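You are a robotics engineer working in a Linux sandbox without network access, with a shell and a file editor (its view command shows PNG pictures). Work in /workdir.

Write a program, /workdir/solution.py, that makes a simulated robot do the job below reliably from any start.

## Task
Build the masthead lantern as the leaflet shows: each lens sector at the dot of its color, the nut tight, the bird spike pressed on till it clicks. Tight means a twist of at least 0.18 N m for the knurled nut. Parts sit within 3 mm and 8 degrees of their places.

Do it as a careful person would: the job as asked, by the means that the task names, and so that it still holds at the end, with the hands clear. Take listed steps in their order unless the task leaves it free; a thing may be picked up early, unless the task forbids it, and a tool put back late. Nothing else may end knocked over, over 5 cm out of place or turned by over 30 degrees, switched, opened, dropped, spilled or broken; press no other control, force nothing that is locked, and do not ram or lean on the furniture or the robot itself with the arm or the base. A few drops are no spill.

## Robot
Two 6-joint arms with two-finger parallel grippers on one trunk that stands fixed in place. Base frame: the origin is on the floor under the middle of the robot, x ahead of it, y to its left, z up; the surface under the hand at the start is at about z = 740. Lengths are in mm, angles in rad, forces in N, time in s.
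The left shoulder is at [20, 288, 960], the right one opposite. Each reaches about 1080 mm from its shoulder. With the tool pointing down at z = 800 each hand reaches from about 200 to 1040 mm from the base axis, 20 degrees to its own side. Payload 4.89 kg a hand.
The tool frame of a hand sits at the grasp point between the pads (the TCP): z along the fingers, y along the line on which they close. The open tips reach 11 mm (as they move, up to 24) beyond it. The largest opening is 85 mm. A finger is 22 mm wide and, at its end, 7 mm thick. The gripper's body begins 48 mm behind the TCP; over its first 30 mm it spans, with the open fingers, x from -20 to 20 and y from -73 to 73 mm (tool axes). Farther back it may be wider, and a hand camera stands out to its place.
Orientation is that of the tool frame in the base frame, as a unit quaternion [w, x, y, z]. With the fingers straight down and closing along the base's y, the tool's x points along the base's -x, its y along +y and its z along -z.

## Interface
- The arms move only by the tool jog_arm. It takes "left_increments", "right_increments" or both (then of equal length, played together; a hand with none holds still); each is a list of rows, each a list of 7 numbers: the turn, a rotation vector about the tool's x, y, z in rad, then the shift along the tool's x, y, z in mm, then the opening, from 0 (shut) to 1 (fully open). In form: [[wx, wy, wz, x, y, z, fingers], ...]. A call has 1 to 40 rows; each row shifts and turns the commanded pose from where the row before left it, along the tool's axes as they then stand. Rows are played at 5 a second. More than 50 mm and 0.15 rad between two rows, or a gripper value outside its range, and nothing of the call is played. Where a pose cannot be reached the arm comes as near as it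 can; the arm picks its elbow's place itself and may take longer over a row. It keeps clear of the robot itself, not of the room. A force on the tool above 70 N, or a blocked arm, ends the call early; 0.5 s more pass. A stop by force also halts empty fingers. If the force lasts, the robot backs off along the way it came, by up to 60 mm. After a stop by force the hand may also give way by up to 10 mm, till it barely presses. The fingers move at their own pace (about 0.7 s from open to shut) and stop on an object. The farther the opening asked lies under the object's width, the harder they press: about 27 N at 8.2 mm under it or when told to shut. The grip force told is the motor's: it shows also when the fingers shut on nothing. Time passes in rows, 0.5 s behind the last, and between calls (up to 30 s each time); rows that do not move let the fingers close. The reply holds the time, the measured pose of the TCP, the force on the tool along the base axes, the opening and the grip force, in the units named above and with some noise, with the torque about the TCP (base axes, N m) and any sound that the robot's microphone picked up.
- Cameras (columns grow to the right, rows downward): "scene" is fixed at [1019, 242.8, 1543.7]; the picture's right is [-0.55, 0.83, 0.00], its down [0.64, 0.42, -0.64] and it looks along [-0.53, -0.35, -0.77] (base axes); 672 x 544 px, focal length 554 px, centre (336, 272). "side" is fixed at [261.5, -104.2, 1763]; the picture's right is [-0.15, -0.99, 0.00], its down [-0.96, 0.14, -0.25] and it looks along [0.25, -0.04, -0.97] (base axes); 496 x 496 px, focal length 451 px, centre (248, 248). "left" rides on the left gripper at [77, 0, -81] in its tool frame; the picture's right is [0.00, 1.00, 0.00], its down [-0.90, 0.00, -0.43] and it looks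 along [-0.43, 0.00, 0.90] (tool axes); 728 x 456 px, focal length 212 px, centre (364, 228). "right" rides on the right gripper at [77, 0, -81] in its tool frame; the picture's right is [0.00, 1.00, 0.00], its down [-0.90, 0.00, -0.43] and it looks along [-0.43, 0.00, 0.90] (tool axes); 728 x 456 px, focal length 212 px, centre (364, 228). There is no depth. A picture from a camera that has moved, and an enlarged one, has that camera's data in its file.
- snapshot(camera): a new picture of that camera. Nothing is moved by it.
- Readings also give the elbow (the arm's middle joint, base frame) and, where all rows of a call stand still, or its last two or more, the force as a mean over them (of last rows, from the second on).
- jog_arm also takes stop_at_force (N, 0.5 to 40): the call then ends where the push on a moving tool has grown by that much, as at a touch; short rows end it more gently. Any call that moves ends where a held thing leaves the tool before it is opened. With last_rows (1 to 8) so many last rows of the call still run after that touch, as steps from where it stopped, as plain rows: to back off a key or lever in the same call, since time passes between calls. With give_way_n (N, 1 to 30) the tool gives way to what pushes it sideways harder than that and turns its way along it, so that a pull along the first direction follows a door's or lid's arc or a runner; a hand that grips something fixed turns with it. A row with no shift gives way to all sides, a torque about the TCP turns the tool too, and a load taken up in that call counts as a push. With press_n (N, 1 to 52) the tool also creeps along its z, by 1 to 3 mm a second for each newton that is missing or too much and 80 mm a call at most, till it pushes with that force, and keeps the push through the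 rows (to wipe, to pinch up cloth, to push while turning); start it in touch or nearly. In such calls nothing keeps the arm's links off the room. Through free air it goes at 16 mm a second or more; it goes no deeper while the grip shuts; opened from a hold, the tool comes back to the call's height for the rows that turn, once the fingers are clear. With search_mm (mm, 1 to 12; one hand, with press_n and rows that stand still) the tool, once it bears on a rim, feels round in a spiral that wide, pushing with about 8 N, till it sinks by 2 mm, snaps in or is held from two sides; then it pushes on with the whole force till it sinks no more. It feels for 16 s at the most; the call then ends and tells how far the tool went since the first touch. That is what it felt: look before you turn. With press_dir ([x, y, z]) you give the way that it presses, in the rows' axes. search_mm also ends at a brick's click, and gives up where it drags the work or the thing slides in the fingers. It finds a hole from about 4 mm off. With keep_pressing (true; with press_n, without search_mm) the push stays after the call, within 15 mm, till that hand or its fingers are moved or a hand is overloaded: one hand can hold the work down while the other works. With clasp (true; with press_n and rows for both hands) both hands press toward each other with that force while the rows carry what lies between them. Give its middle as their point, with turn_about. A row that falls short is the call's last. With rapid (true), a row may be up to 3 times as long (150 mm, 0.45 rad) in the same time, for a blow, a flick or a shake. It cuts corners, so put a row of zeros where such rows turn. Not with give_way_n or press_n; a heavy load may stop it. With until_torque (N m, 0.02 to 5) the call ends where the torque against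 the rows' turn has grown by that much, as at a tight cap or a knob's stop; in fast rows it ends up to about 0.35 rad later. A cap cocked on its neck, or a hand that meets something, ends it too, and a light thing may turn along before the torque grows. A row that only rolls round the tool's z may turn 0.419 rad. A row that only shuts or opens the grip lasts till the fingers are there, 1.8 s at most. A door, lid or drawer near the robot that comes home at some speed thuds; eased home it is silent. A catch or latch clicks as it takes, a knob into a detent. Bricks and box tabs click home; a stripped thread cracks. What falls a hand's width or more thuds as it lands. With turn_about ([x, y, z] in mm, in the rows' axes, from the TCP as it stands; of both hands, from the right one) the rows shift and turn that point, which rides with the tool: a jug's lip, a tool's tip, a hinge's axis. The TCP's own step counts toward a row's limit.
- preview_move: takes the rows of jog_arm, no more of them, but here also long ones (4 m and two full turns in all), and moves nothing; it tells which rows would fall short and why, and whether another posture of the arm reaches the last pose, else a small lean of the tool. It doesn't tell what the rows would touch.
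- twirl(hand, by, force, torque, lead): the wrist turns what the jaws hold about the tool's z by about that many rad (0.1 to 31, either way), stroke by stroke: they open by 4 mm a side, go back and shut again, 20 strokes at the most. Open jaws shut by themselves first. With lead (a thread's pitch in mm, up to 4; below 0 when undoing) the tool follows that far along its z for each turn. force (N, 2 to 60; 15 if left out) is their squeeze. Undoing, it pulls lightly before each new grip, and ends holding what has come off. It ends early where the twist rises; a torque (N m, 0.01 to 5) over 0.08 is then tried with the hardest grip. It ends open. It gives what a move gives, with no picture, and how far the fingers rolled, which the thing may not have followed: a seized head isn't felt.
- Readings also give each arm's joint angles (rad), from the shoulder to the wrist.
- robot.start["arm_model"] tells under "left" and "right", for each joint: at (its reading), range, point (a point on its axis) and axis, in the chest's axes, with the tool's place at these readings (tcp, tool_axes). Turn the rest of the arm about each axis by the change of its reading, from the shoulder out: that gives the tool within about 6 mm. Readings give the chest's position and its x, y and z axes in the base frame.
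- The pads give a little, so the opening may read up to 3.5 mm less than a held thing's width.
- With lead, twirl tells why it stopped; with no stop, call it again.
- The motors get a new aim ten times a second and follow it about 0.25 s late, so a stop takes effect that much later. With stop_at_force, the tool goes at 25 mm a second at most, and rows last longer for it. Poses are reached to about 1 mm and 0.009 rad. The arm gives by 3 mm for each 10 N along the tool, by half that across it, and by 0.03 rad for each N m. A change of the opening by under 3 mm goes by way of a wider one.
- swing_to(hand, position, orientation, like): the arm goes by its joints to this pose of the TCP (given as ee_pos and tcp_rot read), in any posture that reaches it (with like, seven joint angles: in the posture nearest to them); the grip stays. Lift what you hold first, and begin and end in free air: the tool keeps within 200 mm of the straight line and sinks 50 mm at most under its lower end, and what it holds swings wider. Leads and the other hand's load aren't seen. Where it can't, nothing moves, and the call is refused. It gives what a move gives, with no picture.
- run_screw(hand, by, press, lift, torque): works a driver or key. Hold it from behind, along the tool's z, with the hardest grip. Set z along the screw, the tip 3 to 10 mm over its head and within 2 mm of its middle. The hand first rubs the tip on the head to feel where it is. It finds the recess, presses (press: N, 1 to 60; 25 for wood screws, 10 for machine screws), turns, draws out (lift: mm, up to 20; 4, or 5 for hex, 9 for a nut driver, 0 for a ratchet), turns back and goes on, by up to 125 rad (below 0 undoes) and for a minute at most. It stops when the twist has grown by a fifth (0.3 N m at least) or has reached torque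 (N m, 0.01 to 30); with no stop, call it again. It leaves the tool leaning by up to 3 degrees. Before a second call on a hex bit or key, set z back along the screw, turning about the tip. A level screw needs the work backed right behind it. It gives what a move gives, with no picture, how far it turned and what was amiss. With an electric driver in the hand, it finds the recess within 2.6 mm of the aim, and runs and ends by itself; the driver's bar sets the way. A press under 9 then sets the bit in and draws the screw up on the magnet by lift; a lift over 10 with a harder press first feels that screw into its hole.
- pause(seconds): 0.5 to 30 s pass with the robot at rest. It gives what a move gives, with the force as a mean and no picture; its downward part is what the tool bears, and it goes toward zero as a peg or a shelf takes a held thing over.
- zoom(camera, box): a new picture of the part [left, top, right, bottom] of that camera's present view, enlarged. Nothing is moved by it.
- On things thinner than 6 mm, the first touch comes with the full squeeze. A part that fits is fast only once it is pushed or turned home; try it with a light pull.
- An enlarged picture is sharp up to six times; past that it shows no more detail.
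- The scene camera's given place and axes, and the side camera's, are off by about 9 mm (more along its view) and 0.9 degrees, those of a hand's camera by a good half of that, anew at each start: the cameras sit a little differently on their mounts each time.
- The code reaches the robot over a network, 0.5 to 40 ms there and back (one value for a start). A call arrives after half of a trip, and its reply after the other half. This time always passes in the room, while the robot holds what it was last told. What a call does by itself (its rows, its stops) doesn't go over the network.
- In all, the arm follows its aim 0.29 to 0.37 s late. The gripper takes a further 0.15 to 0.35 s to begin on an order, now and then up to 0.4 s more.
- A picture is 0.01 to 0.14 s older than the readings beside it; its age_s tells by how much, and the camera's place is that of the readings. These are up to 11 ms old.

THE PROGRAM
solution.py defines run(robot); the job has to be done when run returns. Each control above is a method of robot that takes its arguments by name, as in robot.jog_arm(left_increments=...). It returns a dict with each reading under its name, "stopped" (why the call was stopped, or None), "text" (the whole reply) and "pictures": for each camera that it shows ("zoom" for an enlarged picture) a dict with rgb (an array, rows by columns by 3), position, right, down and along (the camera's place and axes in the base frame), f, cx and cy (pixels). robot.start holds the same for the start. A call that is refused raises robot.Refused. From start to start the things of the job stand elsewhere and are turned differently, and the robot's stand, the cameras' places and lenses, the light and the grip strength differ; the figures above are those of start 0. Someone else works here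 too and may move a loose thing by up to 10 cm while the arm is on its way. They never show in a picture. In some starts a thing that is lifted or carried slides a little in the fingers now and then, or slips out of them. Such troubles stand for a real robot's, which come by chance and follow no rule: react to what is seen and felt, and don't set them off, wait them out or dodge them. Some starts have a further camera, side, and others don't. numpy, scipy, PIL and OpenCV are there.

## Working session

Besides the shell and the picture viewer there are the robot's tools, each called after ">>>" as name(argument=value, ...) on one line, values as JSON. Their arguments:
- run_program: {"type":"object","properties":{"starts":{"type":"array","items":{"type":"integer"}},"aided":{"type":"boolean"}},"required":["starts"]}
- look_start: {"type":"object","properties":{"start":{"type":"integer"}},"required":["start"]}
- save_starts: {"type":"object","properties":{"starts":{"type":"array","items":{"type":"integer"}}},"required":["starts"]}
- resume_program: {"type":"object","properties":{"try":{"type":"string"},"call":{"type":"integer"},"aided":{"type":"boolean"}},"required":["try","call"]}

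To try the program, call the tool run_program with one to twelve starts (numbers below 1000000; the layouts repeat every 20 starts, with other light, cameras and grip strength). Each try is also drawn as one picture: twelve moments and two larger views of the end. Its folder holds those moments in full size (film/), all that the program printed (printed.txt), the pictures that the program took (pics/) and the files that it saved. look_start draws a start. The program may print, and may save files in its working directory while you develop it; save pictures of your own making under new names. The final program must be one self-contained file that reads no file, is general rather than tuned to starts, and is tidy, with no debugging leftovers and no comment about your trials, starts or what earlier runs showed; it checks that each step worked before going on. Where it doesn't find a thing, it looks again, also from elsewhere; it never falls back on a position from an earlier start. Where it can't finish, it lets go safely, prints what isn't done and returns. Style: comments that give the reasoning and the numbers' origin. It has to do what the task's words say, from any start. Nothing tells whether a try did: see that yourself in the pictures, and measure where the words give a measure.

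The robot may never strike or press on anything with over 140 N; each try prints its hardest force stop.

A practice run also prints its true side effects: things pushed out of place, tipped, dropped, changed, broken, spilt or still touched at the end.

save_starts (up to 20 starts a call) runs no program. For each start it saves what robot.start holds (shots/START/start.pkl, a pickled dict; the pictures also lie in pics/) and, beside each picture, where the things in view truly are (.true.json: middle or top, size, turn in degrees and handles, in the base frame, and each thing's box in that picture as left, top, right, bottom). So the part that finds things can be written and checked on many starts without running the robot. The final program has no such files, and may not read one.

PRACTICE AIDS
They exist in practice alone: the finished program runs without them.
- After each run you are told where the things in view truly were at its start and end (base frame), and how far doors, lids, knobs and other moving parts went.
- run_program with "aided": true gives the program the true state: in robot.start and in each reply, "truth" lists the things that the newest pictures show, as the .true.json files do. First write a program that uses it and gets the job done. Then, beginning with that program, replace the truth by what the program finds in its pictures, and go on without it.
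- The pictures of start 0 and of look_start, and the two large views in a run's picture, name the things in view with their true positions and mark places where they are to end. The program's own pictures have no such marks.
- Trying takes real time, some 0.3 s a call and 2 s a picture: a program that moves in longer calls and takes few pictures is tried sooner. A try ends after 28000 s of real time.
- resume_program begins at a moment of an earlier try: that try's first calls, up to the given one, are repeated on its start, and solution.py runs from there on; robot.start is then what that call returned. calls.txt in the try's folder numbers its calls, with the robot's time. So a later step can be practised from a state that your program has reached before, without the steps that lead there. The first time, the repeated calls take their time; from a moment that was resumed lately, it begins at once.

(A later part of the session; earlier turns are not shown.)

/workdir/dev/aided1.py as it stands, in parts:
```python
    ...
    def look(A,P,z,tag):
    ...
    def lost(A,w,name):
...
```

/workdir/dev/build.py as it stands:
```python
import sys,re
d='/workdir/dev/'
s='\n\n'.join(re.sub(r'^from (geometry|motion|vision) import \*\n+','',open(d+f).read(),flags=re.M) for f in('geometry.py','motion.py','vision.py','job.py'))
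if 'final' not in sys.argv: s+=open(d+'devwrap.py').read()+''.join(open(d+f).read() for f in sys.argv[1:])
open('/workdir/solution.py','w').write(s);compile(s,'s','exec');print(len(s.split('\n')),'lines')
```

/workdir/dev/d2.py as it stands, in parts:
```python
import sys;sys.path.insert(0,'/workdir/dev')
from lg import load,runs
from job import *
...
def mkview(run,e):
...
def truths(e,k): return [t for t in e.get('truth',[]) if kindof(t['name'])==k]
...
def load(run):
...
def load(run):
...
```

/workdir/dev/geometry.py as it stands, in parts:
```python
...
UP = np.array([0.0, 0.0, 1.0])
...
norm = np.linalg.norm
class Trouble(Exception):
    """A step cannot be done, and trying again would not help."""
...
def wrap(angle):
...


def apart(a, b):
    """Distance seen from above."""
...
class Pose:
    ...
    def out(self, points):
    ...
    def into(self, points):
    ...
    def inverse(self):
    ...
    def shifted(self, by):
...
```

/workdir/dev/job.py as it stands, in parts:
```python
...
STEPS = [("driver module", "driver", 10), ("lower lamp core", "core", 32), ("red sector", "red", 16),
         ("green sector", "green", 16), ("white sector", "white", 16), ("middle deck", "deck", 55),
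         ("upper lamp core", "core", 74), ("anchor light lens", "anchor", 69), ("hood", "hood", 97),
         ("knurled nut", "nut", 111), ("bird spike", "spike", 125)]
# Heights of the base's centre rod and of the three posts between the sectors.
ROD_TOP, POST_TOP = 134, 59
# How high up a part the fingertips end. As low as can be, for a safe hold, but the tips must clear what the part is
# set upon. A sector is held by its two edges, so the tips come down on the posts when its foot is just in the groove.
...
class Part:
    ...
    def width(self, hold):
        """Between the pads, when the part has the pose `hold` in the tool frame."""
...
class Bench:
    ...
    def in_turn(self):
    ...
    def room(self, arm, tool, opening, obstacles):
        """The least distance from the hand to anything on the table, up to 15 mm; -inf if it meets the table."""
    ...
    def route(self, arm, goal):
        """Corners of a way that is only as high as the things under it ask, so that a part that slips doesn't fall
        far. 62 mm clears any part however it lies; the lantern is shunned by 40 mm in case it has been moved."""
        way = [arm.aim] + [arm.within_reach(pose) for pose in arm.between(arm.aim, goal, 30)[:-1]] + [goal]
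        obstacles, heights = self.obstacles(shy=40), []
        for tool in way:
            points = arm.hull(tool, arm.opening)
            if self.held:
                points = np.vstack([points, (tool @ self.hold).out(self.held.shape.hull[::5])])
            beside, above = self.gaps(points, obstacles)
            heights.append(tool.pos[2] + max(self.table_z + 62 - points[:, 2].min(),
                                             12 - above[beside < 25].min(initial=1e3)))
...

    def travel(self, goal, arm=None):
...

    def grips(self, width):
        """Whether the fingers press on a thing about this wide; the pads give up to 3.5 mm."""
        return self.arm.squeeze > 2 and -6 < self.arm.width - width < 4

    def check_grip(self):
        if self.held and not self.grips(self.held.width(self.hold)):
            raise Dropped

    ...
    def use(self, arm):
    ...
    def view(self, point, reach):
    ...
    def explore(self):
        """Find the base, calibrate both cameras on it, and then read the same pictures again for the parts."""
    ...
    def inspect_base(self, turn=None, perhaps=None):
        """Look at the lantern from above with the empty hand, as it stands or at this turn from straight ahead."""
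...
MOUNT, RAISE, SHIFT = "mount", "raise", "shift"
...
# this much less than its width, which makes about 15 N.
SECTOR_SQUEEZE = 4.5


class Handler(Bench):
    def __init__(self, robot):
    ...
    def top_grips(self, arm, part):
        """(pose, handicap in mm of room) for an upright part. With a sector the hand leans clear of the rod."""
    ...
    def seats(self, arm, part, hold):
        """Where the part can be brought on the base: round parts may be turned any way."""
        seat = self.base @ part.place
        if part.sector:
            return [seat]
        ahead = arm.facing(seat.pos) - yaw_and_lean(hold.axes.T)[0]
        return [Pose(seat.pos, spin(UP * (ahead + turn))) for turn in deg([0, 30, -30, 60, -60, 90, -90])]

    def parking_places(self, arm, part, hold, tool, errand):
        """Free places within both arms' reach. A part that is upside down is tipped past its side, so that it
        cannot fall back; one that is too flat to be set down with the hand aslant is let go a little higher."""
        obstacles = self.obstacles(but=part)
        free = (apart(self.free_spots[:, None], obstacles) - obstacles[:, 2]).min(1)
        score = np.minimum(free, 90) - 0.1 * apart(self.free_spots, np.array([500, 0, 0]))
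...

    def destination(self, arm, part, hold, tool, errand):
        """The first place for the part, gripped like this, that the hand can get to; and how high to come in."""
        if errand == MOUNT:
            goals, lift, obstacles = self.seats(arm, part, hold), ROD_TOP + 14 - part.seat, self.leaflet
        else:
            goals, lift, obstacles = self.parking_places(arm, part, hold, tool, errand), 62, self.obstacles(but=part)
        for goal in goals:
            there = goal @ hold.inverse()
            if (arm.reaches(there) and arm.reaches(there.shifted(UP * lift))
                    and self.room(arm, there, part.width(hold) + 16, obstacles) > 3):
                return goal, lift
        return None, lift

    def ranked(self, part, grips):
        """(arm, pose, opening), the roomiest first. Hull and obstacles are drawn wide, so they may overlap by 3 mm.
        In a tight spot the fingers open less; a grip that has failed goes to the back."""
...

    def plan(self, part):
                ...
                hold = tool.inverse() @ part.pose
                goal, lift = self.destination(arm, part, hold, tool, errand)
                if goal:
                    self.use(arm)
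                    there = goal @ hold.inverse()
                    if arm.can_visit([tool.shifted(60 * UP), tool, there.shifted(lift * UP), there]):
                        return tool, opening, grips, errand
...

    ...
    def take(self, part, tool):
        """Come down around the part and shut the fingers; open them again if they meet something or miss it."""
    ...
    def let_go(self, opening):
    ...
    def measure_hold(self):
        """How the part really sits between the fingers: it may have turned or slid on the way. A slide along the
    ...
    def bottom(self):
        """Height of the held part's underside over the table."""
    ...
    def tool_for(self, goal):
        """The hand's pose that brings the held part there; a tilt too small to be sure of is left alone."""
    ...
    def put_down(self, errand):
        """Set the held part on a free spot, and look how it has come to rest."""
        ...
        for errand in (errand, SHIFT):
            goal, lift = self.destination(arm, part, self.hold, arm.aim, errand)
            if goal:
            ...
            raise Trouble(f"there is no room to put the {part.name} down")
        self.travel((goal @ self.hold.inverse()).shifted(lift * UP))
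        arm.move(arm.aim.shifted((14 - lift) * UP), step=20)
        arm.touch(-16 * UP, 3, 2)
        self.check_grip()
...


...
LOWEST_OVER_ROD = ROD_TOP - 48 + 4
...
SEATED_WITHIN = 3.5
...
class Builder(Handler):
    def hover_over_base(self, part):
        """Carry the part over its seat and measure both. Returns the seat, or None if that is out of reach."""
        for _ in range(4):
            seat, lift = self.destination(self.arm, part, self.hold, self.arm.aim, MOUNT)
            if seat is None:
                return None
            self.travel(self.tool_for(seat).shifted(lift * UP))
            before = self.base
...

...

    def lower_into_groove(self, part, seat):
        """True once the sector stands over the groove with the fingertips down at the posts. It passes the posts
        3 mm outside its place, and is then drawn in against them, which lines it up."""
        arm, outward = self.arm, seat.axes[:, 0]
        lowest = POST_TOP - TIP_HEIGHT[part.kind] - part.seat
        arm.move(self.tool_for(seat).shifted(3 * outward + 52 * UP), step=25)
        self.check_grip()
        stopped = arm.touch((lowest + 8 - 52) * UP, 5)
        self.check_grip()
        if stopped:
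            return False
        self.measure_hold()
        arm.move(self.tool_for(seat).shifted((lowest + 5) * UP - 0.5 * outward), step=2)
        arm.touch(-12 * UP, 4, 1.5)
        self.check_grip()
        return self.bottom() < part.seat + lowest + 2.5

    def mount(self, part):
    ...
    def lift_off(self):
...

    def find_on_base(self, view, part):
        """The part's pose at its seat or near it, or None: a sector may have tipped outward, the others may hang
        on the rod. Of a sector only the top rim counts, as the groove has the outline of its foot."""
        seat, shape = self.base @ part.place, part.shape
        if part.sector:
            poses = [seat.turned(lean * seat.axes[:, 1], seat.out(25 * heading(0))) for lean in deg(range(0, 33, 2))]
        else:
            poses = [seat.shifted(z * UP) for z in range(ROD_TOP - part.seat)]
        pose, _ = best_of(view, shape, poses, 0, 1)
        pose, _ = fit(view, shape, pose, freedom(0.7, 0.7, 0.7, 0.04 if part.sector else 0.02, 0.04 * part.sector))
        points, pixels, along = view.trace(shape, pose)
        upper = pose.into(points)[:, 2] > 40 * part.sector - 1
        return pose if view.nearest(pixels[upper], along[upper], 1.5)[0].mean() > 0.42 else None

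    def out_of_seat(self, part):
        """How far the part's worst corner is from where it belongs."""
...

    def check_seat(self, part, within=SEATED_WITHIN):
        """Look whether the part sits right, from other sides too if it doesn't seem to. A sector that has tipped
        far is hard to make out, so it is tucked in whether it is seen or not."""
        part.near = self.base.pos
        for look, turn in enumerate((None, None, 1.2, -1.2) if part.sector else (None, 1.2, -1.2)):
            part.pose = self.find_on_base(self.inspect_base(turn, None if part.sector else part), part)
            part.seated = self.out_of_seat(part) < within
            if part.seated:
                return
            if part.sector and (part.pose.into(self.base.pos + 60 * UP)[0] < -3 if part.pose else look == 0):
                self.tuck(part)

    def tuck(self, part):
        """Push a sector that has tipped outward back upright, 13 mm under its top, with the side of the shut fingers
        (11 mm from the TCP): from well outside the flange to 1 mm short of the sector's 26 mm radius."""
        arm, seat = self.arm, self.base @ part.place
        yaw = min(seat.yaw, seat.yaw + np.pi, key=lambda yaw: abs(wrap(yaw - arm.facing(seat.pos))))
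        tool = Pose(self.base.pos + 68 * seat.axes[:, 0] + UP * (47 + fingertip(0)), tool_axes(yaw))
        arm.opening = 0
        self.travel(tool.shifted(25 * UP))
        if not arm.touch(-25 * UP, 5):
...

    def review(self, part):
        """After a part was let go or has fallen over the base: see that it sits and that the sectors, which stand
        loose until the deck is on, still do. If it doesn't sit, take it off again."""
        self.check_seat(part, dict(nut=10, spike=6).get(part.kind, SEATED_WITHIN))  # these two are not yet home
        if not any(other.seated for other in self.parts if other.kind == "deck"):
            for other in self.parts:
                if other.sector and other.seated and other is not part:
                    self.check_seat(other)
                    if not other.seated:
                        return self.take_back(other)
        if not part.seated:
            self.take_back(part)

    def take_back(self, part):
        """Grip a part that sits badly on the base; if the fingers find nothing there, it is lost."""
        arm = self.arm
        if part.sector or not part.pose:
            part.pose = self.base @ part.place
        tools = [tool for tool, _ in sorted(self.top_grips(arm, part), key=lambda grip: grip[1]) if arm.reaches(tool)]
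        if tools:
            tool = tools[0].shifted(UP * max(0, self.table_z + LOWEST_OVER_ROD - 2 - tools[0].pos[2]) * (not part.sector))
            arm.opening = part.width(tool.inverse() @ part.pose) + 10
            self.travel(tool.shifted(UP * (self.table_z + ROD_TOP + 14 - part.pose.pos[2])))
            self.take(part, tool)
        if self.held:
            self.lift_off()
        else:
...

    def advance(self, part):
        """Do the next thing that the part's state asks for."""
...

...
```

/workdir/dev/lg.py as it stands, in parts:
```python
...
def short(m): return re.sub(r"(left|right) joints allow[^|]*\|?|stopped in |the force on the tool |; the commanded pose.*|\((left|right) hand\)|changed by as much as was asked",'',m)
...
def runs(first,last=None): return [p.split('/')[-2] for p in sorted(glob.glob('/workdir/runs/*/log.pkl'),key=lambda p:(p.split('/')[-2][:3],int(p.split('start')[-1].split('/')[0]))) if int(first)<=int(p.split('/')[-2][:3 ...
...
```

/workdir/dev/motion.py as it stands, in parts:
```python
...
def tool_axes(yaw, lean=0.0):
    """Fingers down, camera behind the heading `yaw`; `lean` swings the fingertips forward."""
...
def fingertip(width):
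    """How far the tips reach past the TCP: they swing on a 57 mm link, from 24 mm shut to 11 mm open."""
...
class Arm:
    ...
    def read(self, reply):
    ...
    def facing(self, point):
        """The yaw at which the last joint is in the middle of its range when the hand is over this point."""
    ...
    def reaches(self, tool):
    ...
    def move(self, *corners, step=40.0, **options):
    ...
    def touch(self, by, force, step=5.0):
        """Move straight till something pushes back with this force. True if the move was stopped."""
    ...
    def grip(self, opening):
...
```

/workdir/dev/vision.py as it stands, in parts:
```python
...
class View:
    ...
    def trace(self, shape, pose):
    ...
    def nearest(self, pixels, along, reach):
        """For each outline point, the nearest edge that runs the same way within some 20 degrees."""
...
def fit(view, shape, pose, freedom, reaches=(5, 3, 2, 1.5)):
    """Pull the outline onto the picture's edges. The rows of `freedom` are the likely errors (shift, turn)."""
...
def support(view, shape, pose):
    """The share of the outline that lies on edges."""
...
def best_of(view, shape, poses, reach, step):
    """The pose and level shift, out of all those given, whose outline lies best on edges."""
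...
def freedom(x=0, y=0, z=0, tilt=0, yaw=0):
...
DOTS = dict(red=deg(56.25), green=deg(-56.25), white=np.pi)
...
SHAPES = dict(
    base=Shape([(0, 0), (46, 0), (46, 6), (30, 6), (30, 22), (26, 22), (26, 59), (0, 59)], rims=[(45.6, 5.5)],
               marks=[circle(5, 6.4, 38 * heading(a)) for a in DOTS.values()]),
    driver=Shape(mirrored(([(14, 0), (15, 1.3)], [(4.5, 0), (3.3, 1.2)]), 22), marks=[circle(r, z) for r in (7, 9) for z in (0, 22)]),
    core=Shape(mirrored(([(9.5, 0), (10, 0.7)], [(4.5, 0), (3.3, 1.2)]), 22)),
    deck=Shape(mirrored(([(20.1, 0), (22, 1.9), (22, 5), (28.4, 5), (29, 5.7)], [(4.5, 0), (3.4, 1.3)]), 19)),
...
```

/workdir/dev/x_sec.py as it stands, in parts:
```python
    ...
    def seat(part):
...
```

```bash
cd /workdir/dev; cat > t_fob4.py <<'E'
from t_fob import *
C=pickle.load(open('fob.pkl','rb'))
def one(c):
    run,e,base,S=c
    k=e['tag'].split(':')[0]
    if k in DOTS or k not in SHAPES: return []
    steps=[i for i,s in enumerate(STEPS) if s[1]==k];i=steps[-1] if k=='core' and S['deck'] else steps[0]
    v=mkview(run,e);out=[]
    for j in (i,i+1):
        if j>10 or STEPS[j][1] in DOTS: continue
        p=Part(*STEPS[j]);seat=base@p.place
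        there=[z-p.shape.height/2-p.seat for z,t in S[p.kind] if z>p.seat]
        pose,_=best_of(v,p.shape,[seat.shifted(z*UP) for z in range(ROD_TOP-p.seat)],0,1)
        pose,_=fit(v,p.shape,pose,freedom(.7,.7,.7,.02))
        out.append((p.kind,bool(there),support(v,p.shape,pose),pose.pos[2]-seat.pos[2]-(there[0] if there else 0),run,e['t']))
    return out
if __name__=='__main__':
    with Pool(2) as P: R=sum(P.map(one,C),[])
    for k in 'driver core deck anchor hood nut spike'.split():
        for s in (True,False):
            a=np.array([r[2:4] for r in R if r[0]==k and r[1]==s])
            if len(a): print(k,s,len(a),np.percentile(a[:,0],[0,10,50,90,100]),np.percentile(a[:,1],[0,50,100]))
E
timeout 570 python t_fob4.py
```

```text
driver True 24 [0.59 0.63 0.7  0.75 0.8 ] [-0.11  0.38  1.42]
core True 38 [0.44 0.52 0.6  0.66 0.69] [0.01 1.05 2.23]
core False 38 [0.05 0.09 0.2  0.26 0.4 ] [-0.17  0.13 15.08]
deck True 14 [0.71 0.72 0.76 0.78 0.79] [-0.89  0.39  0.74]
anchor True 14 [0.72 0.75 0.79 0.81 0.82] [0.4  0.79 1.41]
anchor False 14 [0.09 0.1  0.13 0.15 0.16] [-0.24 -0.06 10.04]
hood True 9 [0.48 0.74 0.82 0.86 0.91] [-0.67 -0.06  8.13]
hood False 14 [0.1  0.11 0.14 0.19 0.23] [-0.2   1.97  8.91]
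nut True 8 [0.66 0.66 0.74 0.77 0.8 ] [0.16 1.6  1.76]
nut False 9 [0.1  0.1  0.12 0.22 0.27] [ 0.12 12.12 16.14]
spike True 7 [0.63 0.65 0.68 0.73 0.76] [0.24 0.38 1.14]
spike False 8 [0.03 0.06 0.1  0.14 0.16] [-0.17  0.08  4.11]
```

```bash
cd /workdir/dev; cat > edit.py <<'E'
def sub(f,*pairs):
    s=open(f).read()
    for a,b in pairs:
        assert s.count(a)==1,(s.count(a),a)
        s=s.replace(a,b)
    open(f,'w').write(s)
def cut(f,a,b,new):
    s=open(f).read();assert s.count(a)==1,a;i=s.index(a);j=s.index(b,i);open(f,'w').write(s[:i]+new+s[j:])
E
python - <<'E'
from edit import *
s=open('job.py').read().replace('self.grips(','self.presses_on(').replace('def grips(self','def presses_on(self');open('job.py','w').write(s)
cut('job.py','    def find_on_base(self','    def out_of_seat','''    def find_on_base(self, view, part):
        """The part's pose at its seat or, if it is one for the rod, anywhere above; None if it isn't there. Of a
        sector only the top rim counts, as the groove has the outline of its foot."""
        pose, shape = self.base @ part.place, part.shape
        if not part.sector:
            pose, _ = best_of(view, shape, [pose.shifted(z * UP) for z in range(ROD_TOP - part.seat)], 0, 1)
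        pose, _ = fit(view, shape, pose, freedom(0.7, 0.7, 0.7, 0.04 if part.sector else 0.02, 0.04 * part.sector))
        points, pixels, along = view.trace(shape, pose)
        upper = pose.into(points)[:, 2] > 40 * part.sector - 1
        return pose if view.nearest(pixels[upper], along[upper], 1.5)[0].mean() > 0.43 else None

''')
cut('job.py','    def check_seat(self','    def tuck','''    def check_seat(self, part, within=SEATED_WITHIN):
        """Look whether the part sits right, from other sides too if it doesn't seem to. A sector that isn't seen
        upright has most likely tipped outward, so it is tucked in before the next look."""
        part.near = self.base.pos
        for turn in (None, 1.2, -1.2):
            if part.sector and turn:
                self.tuck(part)
            part.pose = self.find_on_base(self.inspect_base(turn, None if part.sector else part), part)
            part.seated = self.out_of_seat(part) < within
            if part.seated:
                return
        if part.sector:
            part.pose = None

''')
cut('job.py','    def review(self','    def advance','''    def review(self, part):
        """After a part was let go or has fallen over the base: see that it sits and that the sectors, which stand
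        loose until the deck is on, still do. A part that hangs on the rod is taken off again."""
        self.check_seat(part, dict(nut=10, spike=6).get(part.kind, SEATED_WITHIN))  # these two are not yet home
        if not any(other.seated for other in self.parts if other.kind == "deck"):
            for other in self.parts:
                if other.sector and other.seated and other is not part:
                    self.check_seat(other)
        if part.pose and not part.seated:
            self.take_back(part)

    def take_back(self, part):
        arm = self.arm
        tool = min(self.top_grips(arm, part), key=lambda grip: grip[1])[0]
        tool = tool.shifted(UP * max(0, self.table_z + LOWEST_OVER_ROD - 2 - tool.pos[2]))
        arm.opening = 2 * part.shape.radius + 10
        self.travel(tool.shifted(UP * (self.table_z + ROD_TOP + 14 - part.pose.pos[2])))
        self.take(part, tool)
        if self.held:
            self.lift_off()
        else:
            self.check_seat(part)
            if not part.seated:
                raise Trouble(f"the {part.name} is stuck on the rod")

''')
E
cat > x_sec.py <<'E'

def experiment(R, B):
    B.explore()
    secs = B.parts[2:5]; lost = []
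    def mount(part):
        B.hover_over_base(part); B.arm.move(B.arm.aim.shifted(-60 * UP), step=20); B.check_grip(); B.put_down(SHIFT)
    B.mount = mount
    B.review = lambda part: None
    for n in range(CYCLES):
        for part in secs:
            if part in lost: continue
            try:
                part.tries = 0
                while not B.held:
                    with suppress(Dropped): B.advance(part)
                while B.held:
                    with suppress(Dropped): B.advance(part)
            except Trouble as e: print('X', e); lost.append(part); part.pose = None; B.held and B.let_go(70)
CYCLES = 6
E
python build.py x_sec.py
```

```text
1668 lines
```

>>> run_program(starts=[33,35,17,30], aided=true)

```text
start 33: the program ran to its end; ended at 1269 s after 645 calls; force stops 0; side effects: none; picture: runs/029_start33/film.png
truly, at the start (base frame, mm): lantern base middle [645.0, -71.0, 807.0], turned 4.0 degrees; red lens sector middle [492.0, 52.0, 762.0], turned -143.0 degrees; green lens sector middle [402.0, -224.0, 762.0], turned -33.0 degrees; white lens sector middle [433.0, -399.0, 762.0], turned 9.0 degrees; driver module middle [555.0, 112.0, 751.0], turned 173.0 degrees; lamp core middle [601.0, 61.0, 751.0], turned -96.0 degrees; lamp core middle [581.0, -165.0, 751.0], turned 52.0 degrees; middle deck middle [632.0, 175.0, 749.0], turned -123.0 degrees; anchor light lens middle [548.0, -318.0, 756.0], turned 140.0 degrees; lantern hood middle [490.0, -39.0, 747.0], turned 63.0 degrees; knurled nut middle [678.0, -189.0, 746.0], turned -104.0 degrees; bird spike middle [660.0, -360.0, 766.0], turned 115.0 degrees; leaflet middle [899.0, -1.0, 873.0], turned -80.0 degrees
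truly, at the end (base frame, mm): lantern base middle [734.0, -86.0, 807.0], turned 1.0 degrees; red lens sector middle [486.0, 102.0, 746.0], turned 73.0 degrees; green lens sector middle [481.0, -160.0, 762.0], turned -179.0 degrees; white lens sector middle [451.0, 80.0, 762.0], turned 179.0 degrees; driver module middle [555.0, 112.0, 751.0], turned 173.0 degrees; lamp core middle [601.0, 61.0, 751.0], turned -96.0 degrees; lamp core middle [581.0, -165.0, 751.0], turned 52.0 degrees; middle deck middle [632.0, 175.0, 749.0], turned -123.0 degrees; anchor light lens middle [548.0, -318.0, 756.0], turned 140.0 degrees; lantern hood middle [490.0, -39.0, 747.0], turned 63.0 degrees; knurled nut middle [678.0, -189.0, 746.0], turned -104.0 degrees; bird spike middle [660.0, -360.0, 766.0], turned 115.0 degrees; leaflet middle [899.0, -1.0, 873.0], turned -80.0 degrees
t 1269 cpu 184 pics 145

start 35: the program ran to its end; ended at 806 s after 447 calls; force stops 0; side effects: none; picture: runs/029_start35/film.png
truly, at the start (base frame, mm): lantern base middle [581.0, 29.0, 807.0], turned 73.0 degrees; red lens sector middle [292.0, 249.0, 762.0], turned 31.0 degrees; green lens sector middle [426.0, 75.0, 762.0], turned 36.0 degrees; white lens sector middle [298.0, -175.0, 762.0], turned 120.0 degrees; driver module middle [486.0, 122.0, 751.0], turned 103.0 degrees; lamp core middle [374.0, 50.0, 751.0], turned -94.0 degrees; lamp core middle [506.0, 224.0, 751.0], turned -146.0 degrees; middle deck middle [304.0, 395.0, 749.0], turned 170.0 degrees; anchor light lens middle [455.0, -258.0, 756.0], turned -76.0 degrees; lantern hood middle [339.0, 174.0, 747.0], turned 100.0 degrees; knurled nut middle [470.0, -137.0, 746.0], turned -77.0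 degrees; bird spike middle [383.0, -112.0, 766.0], turned -164.0 degrees; leaflet middle [777.0, 112.0, 873.0], turned -98.0 degrees
truly, at the end (base frame, mm): lantern base middle [581.0, 29.0, 807.0], turned 73.0 degrees; red lens sector middle [451.0, -10.0, 762.0], turned 0.0 degrees; green lens sector middle [689.0, -190.0, 762.0], turned -178.0 degrees; white lens sector middle [569.0, -130.0, 762.0], turned -180.0 degrees; driver module middle [486.0, 122.0, 751.0], turned 103.0 degrees; lamp core middle [374.0, 50.0, 751.0], turned -94.0 degrees; lamp core middle [506.0, 224.0, 751.0], turned -146.0 degrees; middle deck middle [304.0, 395.0, 749.0], turned 170.0 degrees; anchor light lens middle [455.0, -258.0, 756.0], turned -76.0 degrees; lantern hood middle [339.0, 174.0, 747.0], turned 100.0 degrees; knurled nut middle [470.0, -137.0, 746.0], turned -77.0 degrees; bird spike middle [383.0, -112.0, 766.0], turned -164.0 degrees; leaflet middle [777.0, 112.0, 873.0], turned -98.0 degrees
t 806 cpu 122 pics 107

start 17: the program ran to its end; ended at 814 s after 442 calls; force stops 0; side effects: none; picture: runs/029_start17/film.png
truly, at the start (base frame, mm): lantern base middle [544.0, 173.0, 807.0], turned 107.0 degrees; red lens sector middle [408.0, 58.0, 762.0], turned -120.0 degrees; green lens sector middle [500.0, -79.0, 762.0], turned -6.0 degrees; white lens sector middle [362.0, -165.0, 762.0], turned -86.0 degrees; driver module middle [384.0, -87.0, 751.0], turned -65.0 degrees; lamp core middle [468.0, 45.0, 751.0], turned 154.0 degrees; lamp core middle [314.0, -106.0, 751.0], turned -77.0 degrees; middle deck middle [599.0, 326.0, 749.0], turned -74.0 degrees; anchor light lens middle [457.0, -206.0, 756.0], turned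 -6.0 degrees; lantern hood middle [406.0, 158.0, 747.0], turned 34.0 degrees; knurled nut middle [549.0, -32.0, 746.0], turned -34.0 degrees; bird spike middle [534.0, -295.0, 766.0], turned -13.0 degrees; leaflet middle [770.0, -66.0, 873.0], turned -89.0 degrees
truly, at the end (base frame, mm): lantern base middle [544.0, 173.0, 807.0], turned 107.0 degrees; red lens sector middle [360.0, 22.0, 762.0], turned 180.0 degrees; green lens sector middle [559.0, 162.0, 783.0], turned -16.0 degrees; white lens sector middle [570.0, -131.0, 762.0], turned -173.0 degrees; driver module middle [384.0, -87.0, 751.0], turned -65.0 degrees; lamp core middle [468.0, 45.0, 751.0], turned 154.0 degrees; lamp core middle [314.0, -106.0, 751.0], turned -77.0 degrees; middle deck middle [599.0, 326.0, 749.0], turned -74.0 degrees; anchor light lens middle [457.0, -206.0, 756.0], turned -6.0 degrees; lantern hood middle [406.0, 158.0, 747.0], turned 34.0 degrees; knurled nut middle [549.0, -32.0, 746.0], turned -34.0 degrees; bird spike middle [534.0, -295.0, 766.0], turned -13.0 degrees; leaflet middle [770.0, -66.0, 873.0], turned -89.0 degrees
t 814 cpu 113 pics 120

start 30: the program ran to its end; ended at 903 s after 468 calls; force stops 0; side effects: none; picture: runs/029_start30/film.png
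truly, at the start (base frame, mm): lantern base middle [625.0, 304.0, 807.0], turned 76.0 degrees; red lens sector middle [357.0, 77.0, 762.0], turned -20.0 degrees; green lens sector middle [387.0, -109.0, 762.0], turned 126.0 degrees; white lens sector middle [511.0, -311.0, 762.0], turned -85.0 degrees; driver module middle [543.0, 55.0, 751.0], turned 85.0 degrees; lamp core middle [655.0, 189.0, 751.0], turned 148.0 degrees; lamp core middle [351.0, -263.0, 751.0], turned -152.0 degrees; middle deck middle [430.0, 160.0, 749.0], turned -12.0 degrees; anchor light lens middle [647.0, -143.0, 756.0], turned -33.0 degrees; lantern hood middle [536.0, -45.0, 747.0], turned 84.0 degrees; knurled nut middle [430.0, 5.0, 746.0], turned 96.0 degrees; bird spike middle [573.0, -276.0, 766.0], turned 6.0 degrees; leaflet middle [824.0, -42.0, 873.0], turned -88.0 degrees
truly, at the end (base frame, mm): lantern base middle [625.0, 304.0, 807.0], turned 76.0 degrees; red lens sector middle [515.0, -203.0, 746.0], turned 59.0 degrees; green lens sector middle [424.0, -102.0, 762.0], turned -180.0 degrees; white lens sector middle [479.0, -176.0, 748.0], turned -114.0 degrees; driver module middle [543.0, 55.0, 751.0], turned 85.0 degrees; lamp core middle [655.0, 189.0, 751.0], turned 148.0 degrees; lamp core middle [351.0, -263.0, 751.0], turned -152.0 degrees; middle deck middle [430.0, 160.0, 749.0], turned -12.0 degrees; anchor light lens middle [647.0, -143.0, 756.0], turned -33.0 degrees; lantern hood middle [536.0, -45.0, 747.0], turned 84.0 degrees; knurled nut middle [430.0, 5.0, 746.0], turned 96.0 degrees; bird spike middle [573.0, -276.0, 766.0], turned 6.0 degrees; leaflet middle [824.0, -42.0, 873.0], turned -88.0 degrees
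t 903 cpu 118 pics 107
```

```bash
cd /workdir/dev; python dg.py 29; python slides.py 29; cat > t_sl.py <<'E'
from d2 import *
for r in runs(*sys.argv[1:]):
    L=load(r);print(r,sum(e.get('msg')=='#take True' for e in L),'grips')
    for i,e in enumerate(L):
        if e['call']=='note' and 'slipped' in e['msg']:
            k=e['tag'].split(':')[0];p=[x for x in L[:i] if x['call']=='jog_arm'][-1];g=[x for x in L[:i] if x.get('msg')=='#take True'][-1]
            s='left' if 'left_increments' in p['args'] else 'right'
            T=next((truths(x,k) for x in L[i+2:] if truths(x,k)),[]);T=min(T,key=lambda t:norm(np.array(t['centre'])-p[s+'_ee_pos'])) if T else None
            print(f"  {e['t']:.0f} {k} +{e['t']-g['t']:.1f}s {p['tag'].split(':')[1][-22:]} hand {np.round(p[s+'_ee_pos'])} w{p[s+'_width']} {short(p.get('stopped') or '')[:8]} ->",T and (T['centre'],T['tilt'],round(apart(np.array(T['centre']),np.array(p[s+'_ee_pos'])))))
E
python t_sl.py 29
```

```text
start17 t814 redx6 grex3 whix6 | 458gre:SLIP 638:X the green sector is nowhere to be seen | 
start30 t903 redx6 grex6 whix7 | 275whi:shift0 829red:SLIP | 
start33 t1269 grex18 whix9 | 203red:SLIP 396:X the red sector is nowhere to be seen 396gre:raise78 441gre:raise88 465gre:SLIP 513gre:raise81 537gre:take False 537gre:raise83 574gre:raise180 609gre:raise90 642gre:raise180 678gre:raise90 712gre:raise180 750gre:raise90 782gre:raise180 818gre:raise90 836gre:SLIP 846whi:raise90 883whi:raise77 918whi:raise90 996gre:shift90 1028gre:raise90 | 
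start35 t806 redx6 grex6 whix6 | 559gre:SLIP | 
029_start17 white+4s [-0. -2.  1.] t2 y8 F15; green+6s [-0.  0.  0.] t1 y-8 F12; white+6s [ 0. -1.  0.] t1 y6 F13; red+7s [ 1.  1. -0.] t0 y-6 F12; white+10s [ 0. -1.  1.] t1 y6 F14
029_start30 white+6s [-0.  0.  1.] t2 y-6 F13; white+3s [-1.  0.  2.] t6 y-0 F13; white+8s [-0.  1.  0.] t7 y-6 F13; green+12s [0. 1. 0.] t1 y-8 F15; red+6s [ 0. -1.  0.] t1 y-9 F14; green+12s [ 0.  1. -0.] t1 y-5 F12; red+6s [ 0. -1.  0.] t0 y7 F14; white+12s [ 6.  1. -4.] t16 y-6 F13
029_start33 white+5s [-0. -0.  1.] t2 y6 F12; white+12s [ 0. -1.  0.] t2 y7 F12
029_start35 red+10s [-1. -0.  0.] t1 y-9 F13; red+3s [ 0. -0.  0.] t1 y7 F13
029_start17 15 gripsTraceback (most recent call last):
  File "/workdir/dev/t_sl.py", line 9, in <module>
    print(f"  {e['t']:.0f} {k} +{e['t']-g['t']:.1f}s {p['tag'].split(':')[1][-22:]} hand {np.round(p[s+'_ee_pos'])} w{p[s+'_width']} {short(p.get('stopped') or '')[:8]} ->",T and (T['centre'],T['tilt'],round(apart(np.array(T['centre']),np.array(p[s+'_ee_pos'])))))
                                                                                                                                      ^^^^^
NameError: name 'short' is not defined. Did you mean: 'shots'?
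```

```bash
cd /workdir/dev; sed -i 's/^from lg import load,runs/from lg import load,runs,short/' d2.py; python t_sl.py 29; python st.py 029_start33 195 1040 '^\d+ \w+ (?!sighti)' | cut -c1-150 | head -70
```

```text
029_start17 15 grips
  458 green +6.8s hover_over_base/travel hand [557. 160. 949.] w37.3 row 24 : -> ([559.0, 162.0, 783.0], 8, 2)
029_start30 19 grips
  829 red +15.1s put_down/travel hand [ 509. -191.  864.] w37.1 row 23 : -> ([509.0, -191.0, 762.0], 0, 0)
029_start33 27 grips
  203 red +2.4s hover_over_base/travel hand [569.   7. 864.] w37.6 row 9 :  -> ([462.0, 93.0, 746.0], 90, 137)
  465 green +2.0s fetch/put_down/travel hand [451.  80. 830.] w36.8 row 8 :  -> ([445.0, 91.0, 749.0], 81, 12)
  836 green +4.7s fetch/put_down/travel hand [429.  80. 832.] w35.3  -> ([431.0, 81.0, 746.0], 90, 2)
029_start35 18 grips
  559 green +11.5s put_down/travel hand [ 570. -108.  871.] w37.1 row 17 : -> ([575.0, -69.0, 762.0], 0, 39)
203 red  The red sector slipped from the fingers. (462,93,6 y88 t90)
206 gre fetch #plan right [402 -225 801] [145 15] w57 tilt0 mount (402,-224,22 y-33 t0)
236 whi fetch #plan right [432 -401 800] [-170 15] w63 tilt0 mount (433,-399,22 y9 t0)
396 gre fetch #plan right [430 93 765] [174 -45] w57 tilt78 raise (441,93,10 y30 t102)
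441 gre fetch #plan right [453 80 765] [158 -45] w57 tilt88 raise 
465 gre  The green sector slipped from the fingers. (445,91,9 y-65 t81)
468 whi fetch #plan right [481 -162 800] [13 15] w63 tilt0 mount (479,-162,22 y-167 t0)
513 gre fetch #plan right [434 100 764] [160 -45] w57 tilt81 raise 
537 gre fetch #take False (445,98,9 y42 t83)
537 gre fetch #plan right [451 93 764] [-20 -45] w57 tilt83 raise 
574 gre fetch #plan right [430 74 764] [81 45] w60 tilt180 raise 
609 gre fetch #plan right [439 98 764] [42 -45] w57 tilt90 raise 
642 gre fetch #plan right [422 92 764] [-74 45] w60 tilt180 raise 
678 gre fetch #plan right [439 90 764] [87 -45] w57 tilt90 raise 
712 gre fetch #plan right [435 84 764] [-85 45] w60 tilt180 raise 
750 gre fetch #plan right [441 98 764] [51 -45] w57 tilt90 raise 
782 gre fetch #plan right [431 83 764] [-70 45] w60 tilt180 raise 
818 gre fetch #plan right [442 95 764] [69 -45] w56 tilt90 raise 
836 gre  The green sector slipped from the fingers. (431,81,6 y-9 t90)
846 whi fetch #plan right [408 28 764] [23 45] w62 tilt90 raise 
883 whi fetch #plan right [381 93 773] [168 -45] w62 tilt77 raise 
918 whi fetch #plan right [458 71 764] [163 -45] w62 tilt90 raise 
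951 whi fetch #plan right [449 79 800] [169 15] w63 tilt0 mount 
996 gre fetch #plan right [412 85 764] [-11 45] w60 tilt90 shift 
1028 gre fetch #plan right [481 -152 764] [90 -45] w57 tilt90 raise 
```

```bash
cd /workdir/dev; python st.py 029_start33 200 400 'sighti|X' | cut -c1-150 | head -40; python lg.py 029_start33 262 300 'jpg' red | cut -c1-120 | head -20
```

```text
210 gre sighti det 0.80 [384 -213 739] y-33 zz1.00 
236 gre sighti det 0.48 [464 96 765] y-92 zz0.00; 0.48 [464 95 765] y-93 zz0.00 (441,93,10 y30 t102)
246 whi sighti det 0.80 [414 -402 739] y9 zz1.00 
278 whi sighti det 0.77 [496 -158 739] y-166 zz1.00 (479,-162,22 y-167 t0)
283 red sighti det 0.56 [463 115 726] y90 zz0.00; 0.33 [483 73 765] y4 zz-0.00 (462,94,6 y88 t90)
296 red sighti det 0.37 [457 90 739] y68 zz1.00; 0.33 [444 93 739] y16 zz1.00 
303 red sighti det 0.43 [483 91 765] y-91 zz-0.00; 0.38 [439 92 765] y-92 zz-0.00 
347 red sighti det 0.50 [439 92 765] y-91 zz-0.00; 0.49 [439 91 765] y87 zz0.00 
396 red sighti det 0.31 [500 80 739] y-161 zz1.00 
262.1 white:hover_o/track_b i042.jpg [462.0,94.0,746.0] y88.0 t90
262.1 white:hover_o/measure i043.jpg [462.0,94.0,746.0] y88.0 t90
277.7 white:look_cl/recogni i044.jpg [462.0,94.0,746.0] y88.0 t90
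282.6 red:wide_vi/look_fr i045.jpg [462.0,94.0,746.0] y88.0 t90
287.6 red:look_cl/recogni i046.jpg [462.0,94.0,746.0] y88.0 t90
292.0 red:wide_vi/look_fr i047.jpg [462.0,94.0,746.0] y88.0 t90
295.9 red:wide_vi/look_fr i048.jpg [462.0,94.0,746.0] y88.0 t90
```

```bash
cd /workdir/dev; python - <<'E'
from edit import *
cut('job.py','    def destination(self','    def ranked','''    def destination(self, arm, part, hold, tool, errand):
        """The first place for the part, gripped like this, that the hand can get to, and from where to come in."""
        if errand == MOUNT:
            goals, obstacles = self.seats(arm, part, hold), self.leaflet
            entry = (self.base @ part.place).axes @ [SECTOR_ENTRY * part.sector, 0, ROD_TOP + 14 - part.seat]
        else:
            goals, obstacles = self.parking_places(arm, part, hold, tool, errand), self.obstacles(but=part)
            entry = CARRYING_HEIGHT * UP
        for goal in goals:
            way = [(goal @ hold.inverse()).shifted(by) for by in (0, entry * [1, 1, 0], entry)]
            if all(arm.reaches(pose) and self.room(arm, pose, part.width(hold) + 16, obstacles) > 3 for pose in way):
                return goal, entry
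        return None, entry

''')
cut('job.py','    def lower_into_groove(self','    def mount','''    def lower_into_groove(self, part, seat):
        """True once the sector's foot is in the groove, with the fingertips down on the posts. It comes down beside
        the base, passes 9 mm over the collar, and is drawn in against the posts, which lines it up."""
        arm, outward = self.arm, seat.axes[:, 0]
        arm.move(self.tool_for(seat).shifted(SECTOR_ENTRY * outward + 40 * UP), step=25)
        self.check_grip()
        stopped = arm.touch(-25 * UP, 5) or arm.touch((3 - SECTOR_ENTRY) * outward, 3)
        self.check_grip()
        if stopped:
            return False
        self.measure_hold()
        arm.move(self.tool_for(seat).shifted(8.5 * UP - 0.5 * outward), step=2)
        arm.touch(-12 * UP, 4, 1.5)
        self.check_grip()
        return self.bottom() < COLLAR_TOP

''')
sub('job.py',
('''# Heights of the base's centre rod and of the three posts between the sectors.
ROD_TOP, POST_TOP = 134, 59
''','''# Heights of the base's centre rod, of the three posts between the sectors, and of the collar round their groove.
ROD_TOP, POST_TOP, COLLAR_TOP = 134, 59, 22
# This clears any part however it lies: the largest is 58 mm across.
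CARRYING_HEIGHT = 62
'''),
('''        far. 62 mm clears any part however it lies; the lantern is shunned by 40 mm in case it has been moved."""''','''        far. The lantern is shunned by 40 mm in case it has been moved."""'''),
("self.table_z + 62 - points","self.table_z + CARRYING_HEIGHT - points"),
('''SECTOR_SQUEEZE = 4.5
''','''SECTOR_SQUEEZE = 4.5
# A sector is brought in from this far outside its seat, where it hangs over the table and not over the base.
SECTOR_ENTRY = 38
'''),
('''                goal, lift = self.destination(arm, part, hold, tool, errand)
''','''                goal, entry = self.destination(arm, part, hold, tool, errand)
'''),
("there.shifted(lift * UP), there]","there.shifted(entry), there]"),
("            goal, lift = self.destination(arm, part, self.hold, arm.aim, errand)","            goal, entry = self.destination(arm, part, self.hold, arm.aim, errand)"),
('''        self.travel((goal @ self.hold.inverse()).shifted(lift * UP))
        arm.move(arm.aim.shifted((14 - lift) * UP), step=20)
''','''        self.free_spots = self.free_spots[apart(self.free_spots, goal.pos) > 40]   # should it topple, try elsewhere
        self.travel((goal @ self.hold.inverse()).shifted(entry))
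        arm.move(arm.aim.shifted(14 * UP - entry), step=20)
'''),
("            seat, lift = self.destination","            seat, entry = self.destination"),
("self.tool_for(seat).shifted(lift * UP))","self.tool_for(seat).shifted(entry))"),
('"""Carry the part over its seat and measure both.','"""Carry the part to the lantern and measure both.'),
)
E
timeout 500 python fake.py | cut -c1-150; python build.py
```

```text
0 [ 440. -131.] r r r r r r r r r r r rows 1458 2s 
1 [554. 111.] r r r r r r r r l l r rows 1498 9s 
2 [ 455. -189.] r r r r r r r l l l r rows 1538 9s 
3 [571. 155.] r r r(red) l(green) l l l l l l r rows 1568 8s 
4 [348.  14.] r r r r r r r r r r r rows 1497 8s 
5 [508. -64.] r r r r r r r r r r r rows 1494 8s 
6 [285. 187.] r r r r r r r r r r l rows 1542 4s 
7 [ 484. -179.] r r r r r r r r r r r rows 1424 7s 
8 [508.  44.] r r r r(green) r r r r l l r rows 1570 10s 
9 [538. -13.] r r r r r r r r r r r rows 1436 9s 
10 [625. 303.] l l l l r l l l l l l rows 1620 9s {('right', 850, 0, 950), ('right', 850, 0, 940), ('right', 870, 0, 980), ('right', 820, 0, 910), ('r
11 [526. -40.] r r r r r r r r r r r rows 1474 9s 
12 [303. -25.] r r r r l l l l l(hood) l r rows 1664 9s 
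13 [645. -71.] r r r r r r r r r r r rows 1482 10s 
14 [418. 109.] r r r r l l l l l l l rows 1487 7s 
15 [581.  29.] r r r r r r r r r r r rows 1445 10s 
16 [495. 263.] l r r r l l l l l l r rows 1636 9s 
17 [544. 173.] r r l l l l l l l l r rows 1630 10s 
18 [515. 174.] r r r r r r r r r r r rows 1531 10s 
19 [669. -20.] r r r r r* r r r r r r r rows 1609 2s 
1654 lines
```

```bash
cd /workdir/dev; python - <<'E'
from edit import *
sub('job.py',
("for by in (0, entry * [1, 1, 0], entry)]","for by in (0, entry * UP, entry * (1 - UP), entry)]"),
('''        arm, seat = self.arm, self.base @ part.place
        yaw = min(seat.yaw, seat.yaw + np.pi, key=lambda yaw: abs(wrap(yaw - arm.facing(seat.pos))))
        tool = Pose(self.base.pos + 68 * seat.axes[:, 0] + UP * (47 + fingertip(0)), tool_axes(yaw))
        arm.opening = 0
''','''        seat = self.base @ part.place
        for arm in self.in_turn():
            yaw = min(seat.yaw, seat.yaw + np.pi, key=lambda yaw: abs(wrap(yaw - arm.facing(seat.pos))))
            tool = Pose(self.base.pos + 68 * seat.axes[:, 0] + UP * (47 + fingertip(0)), tool_axes(yaw))
            if arm.reaches(tool):
                break
        else:
            return
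        self.use(arm)
        arm.opening = 0
'''))
E
timeout 500 python fake.py | cut -c1-150 | grep '[*{]'; python build.py
```

```text
10 [625. 303.] l l l l r* l l l l l l l rows 1686 10s 
19 [669. -20.] r r r r r* r r r r r r r rows 1609 2s 
1660 lines
```

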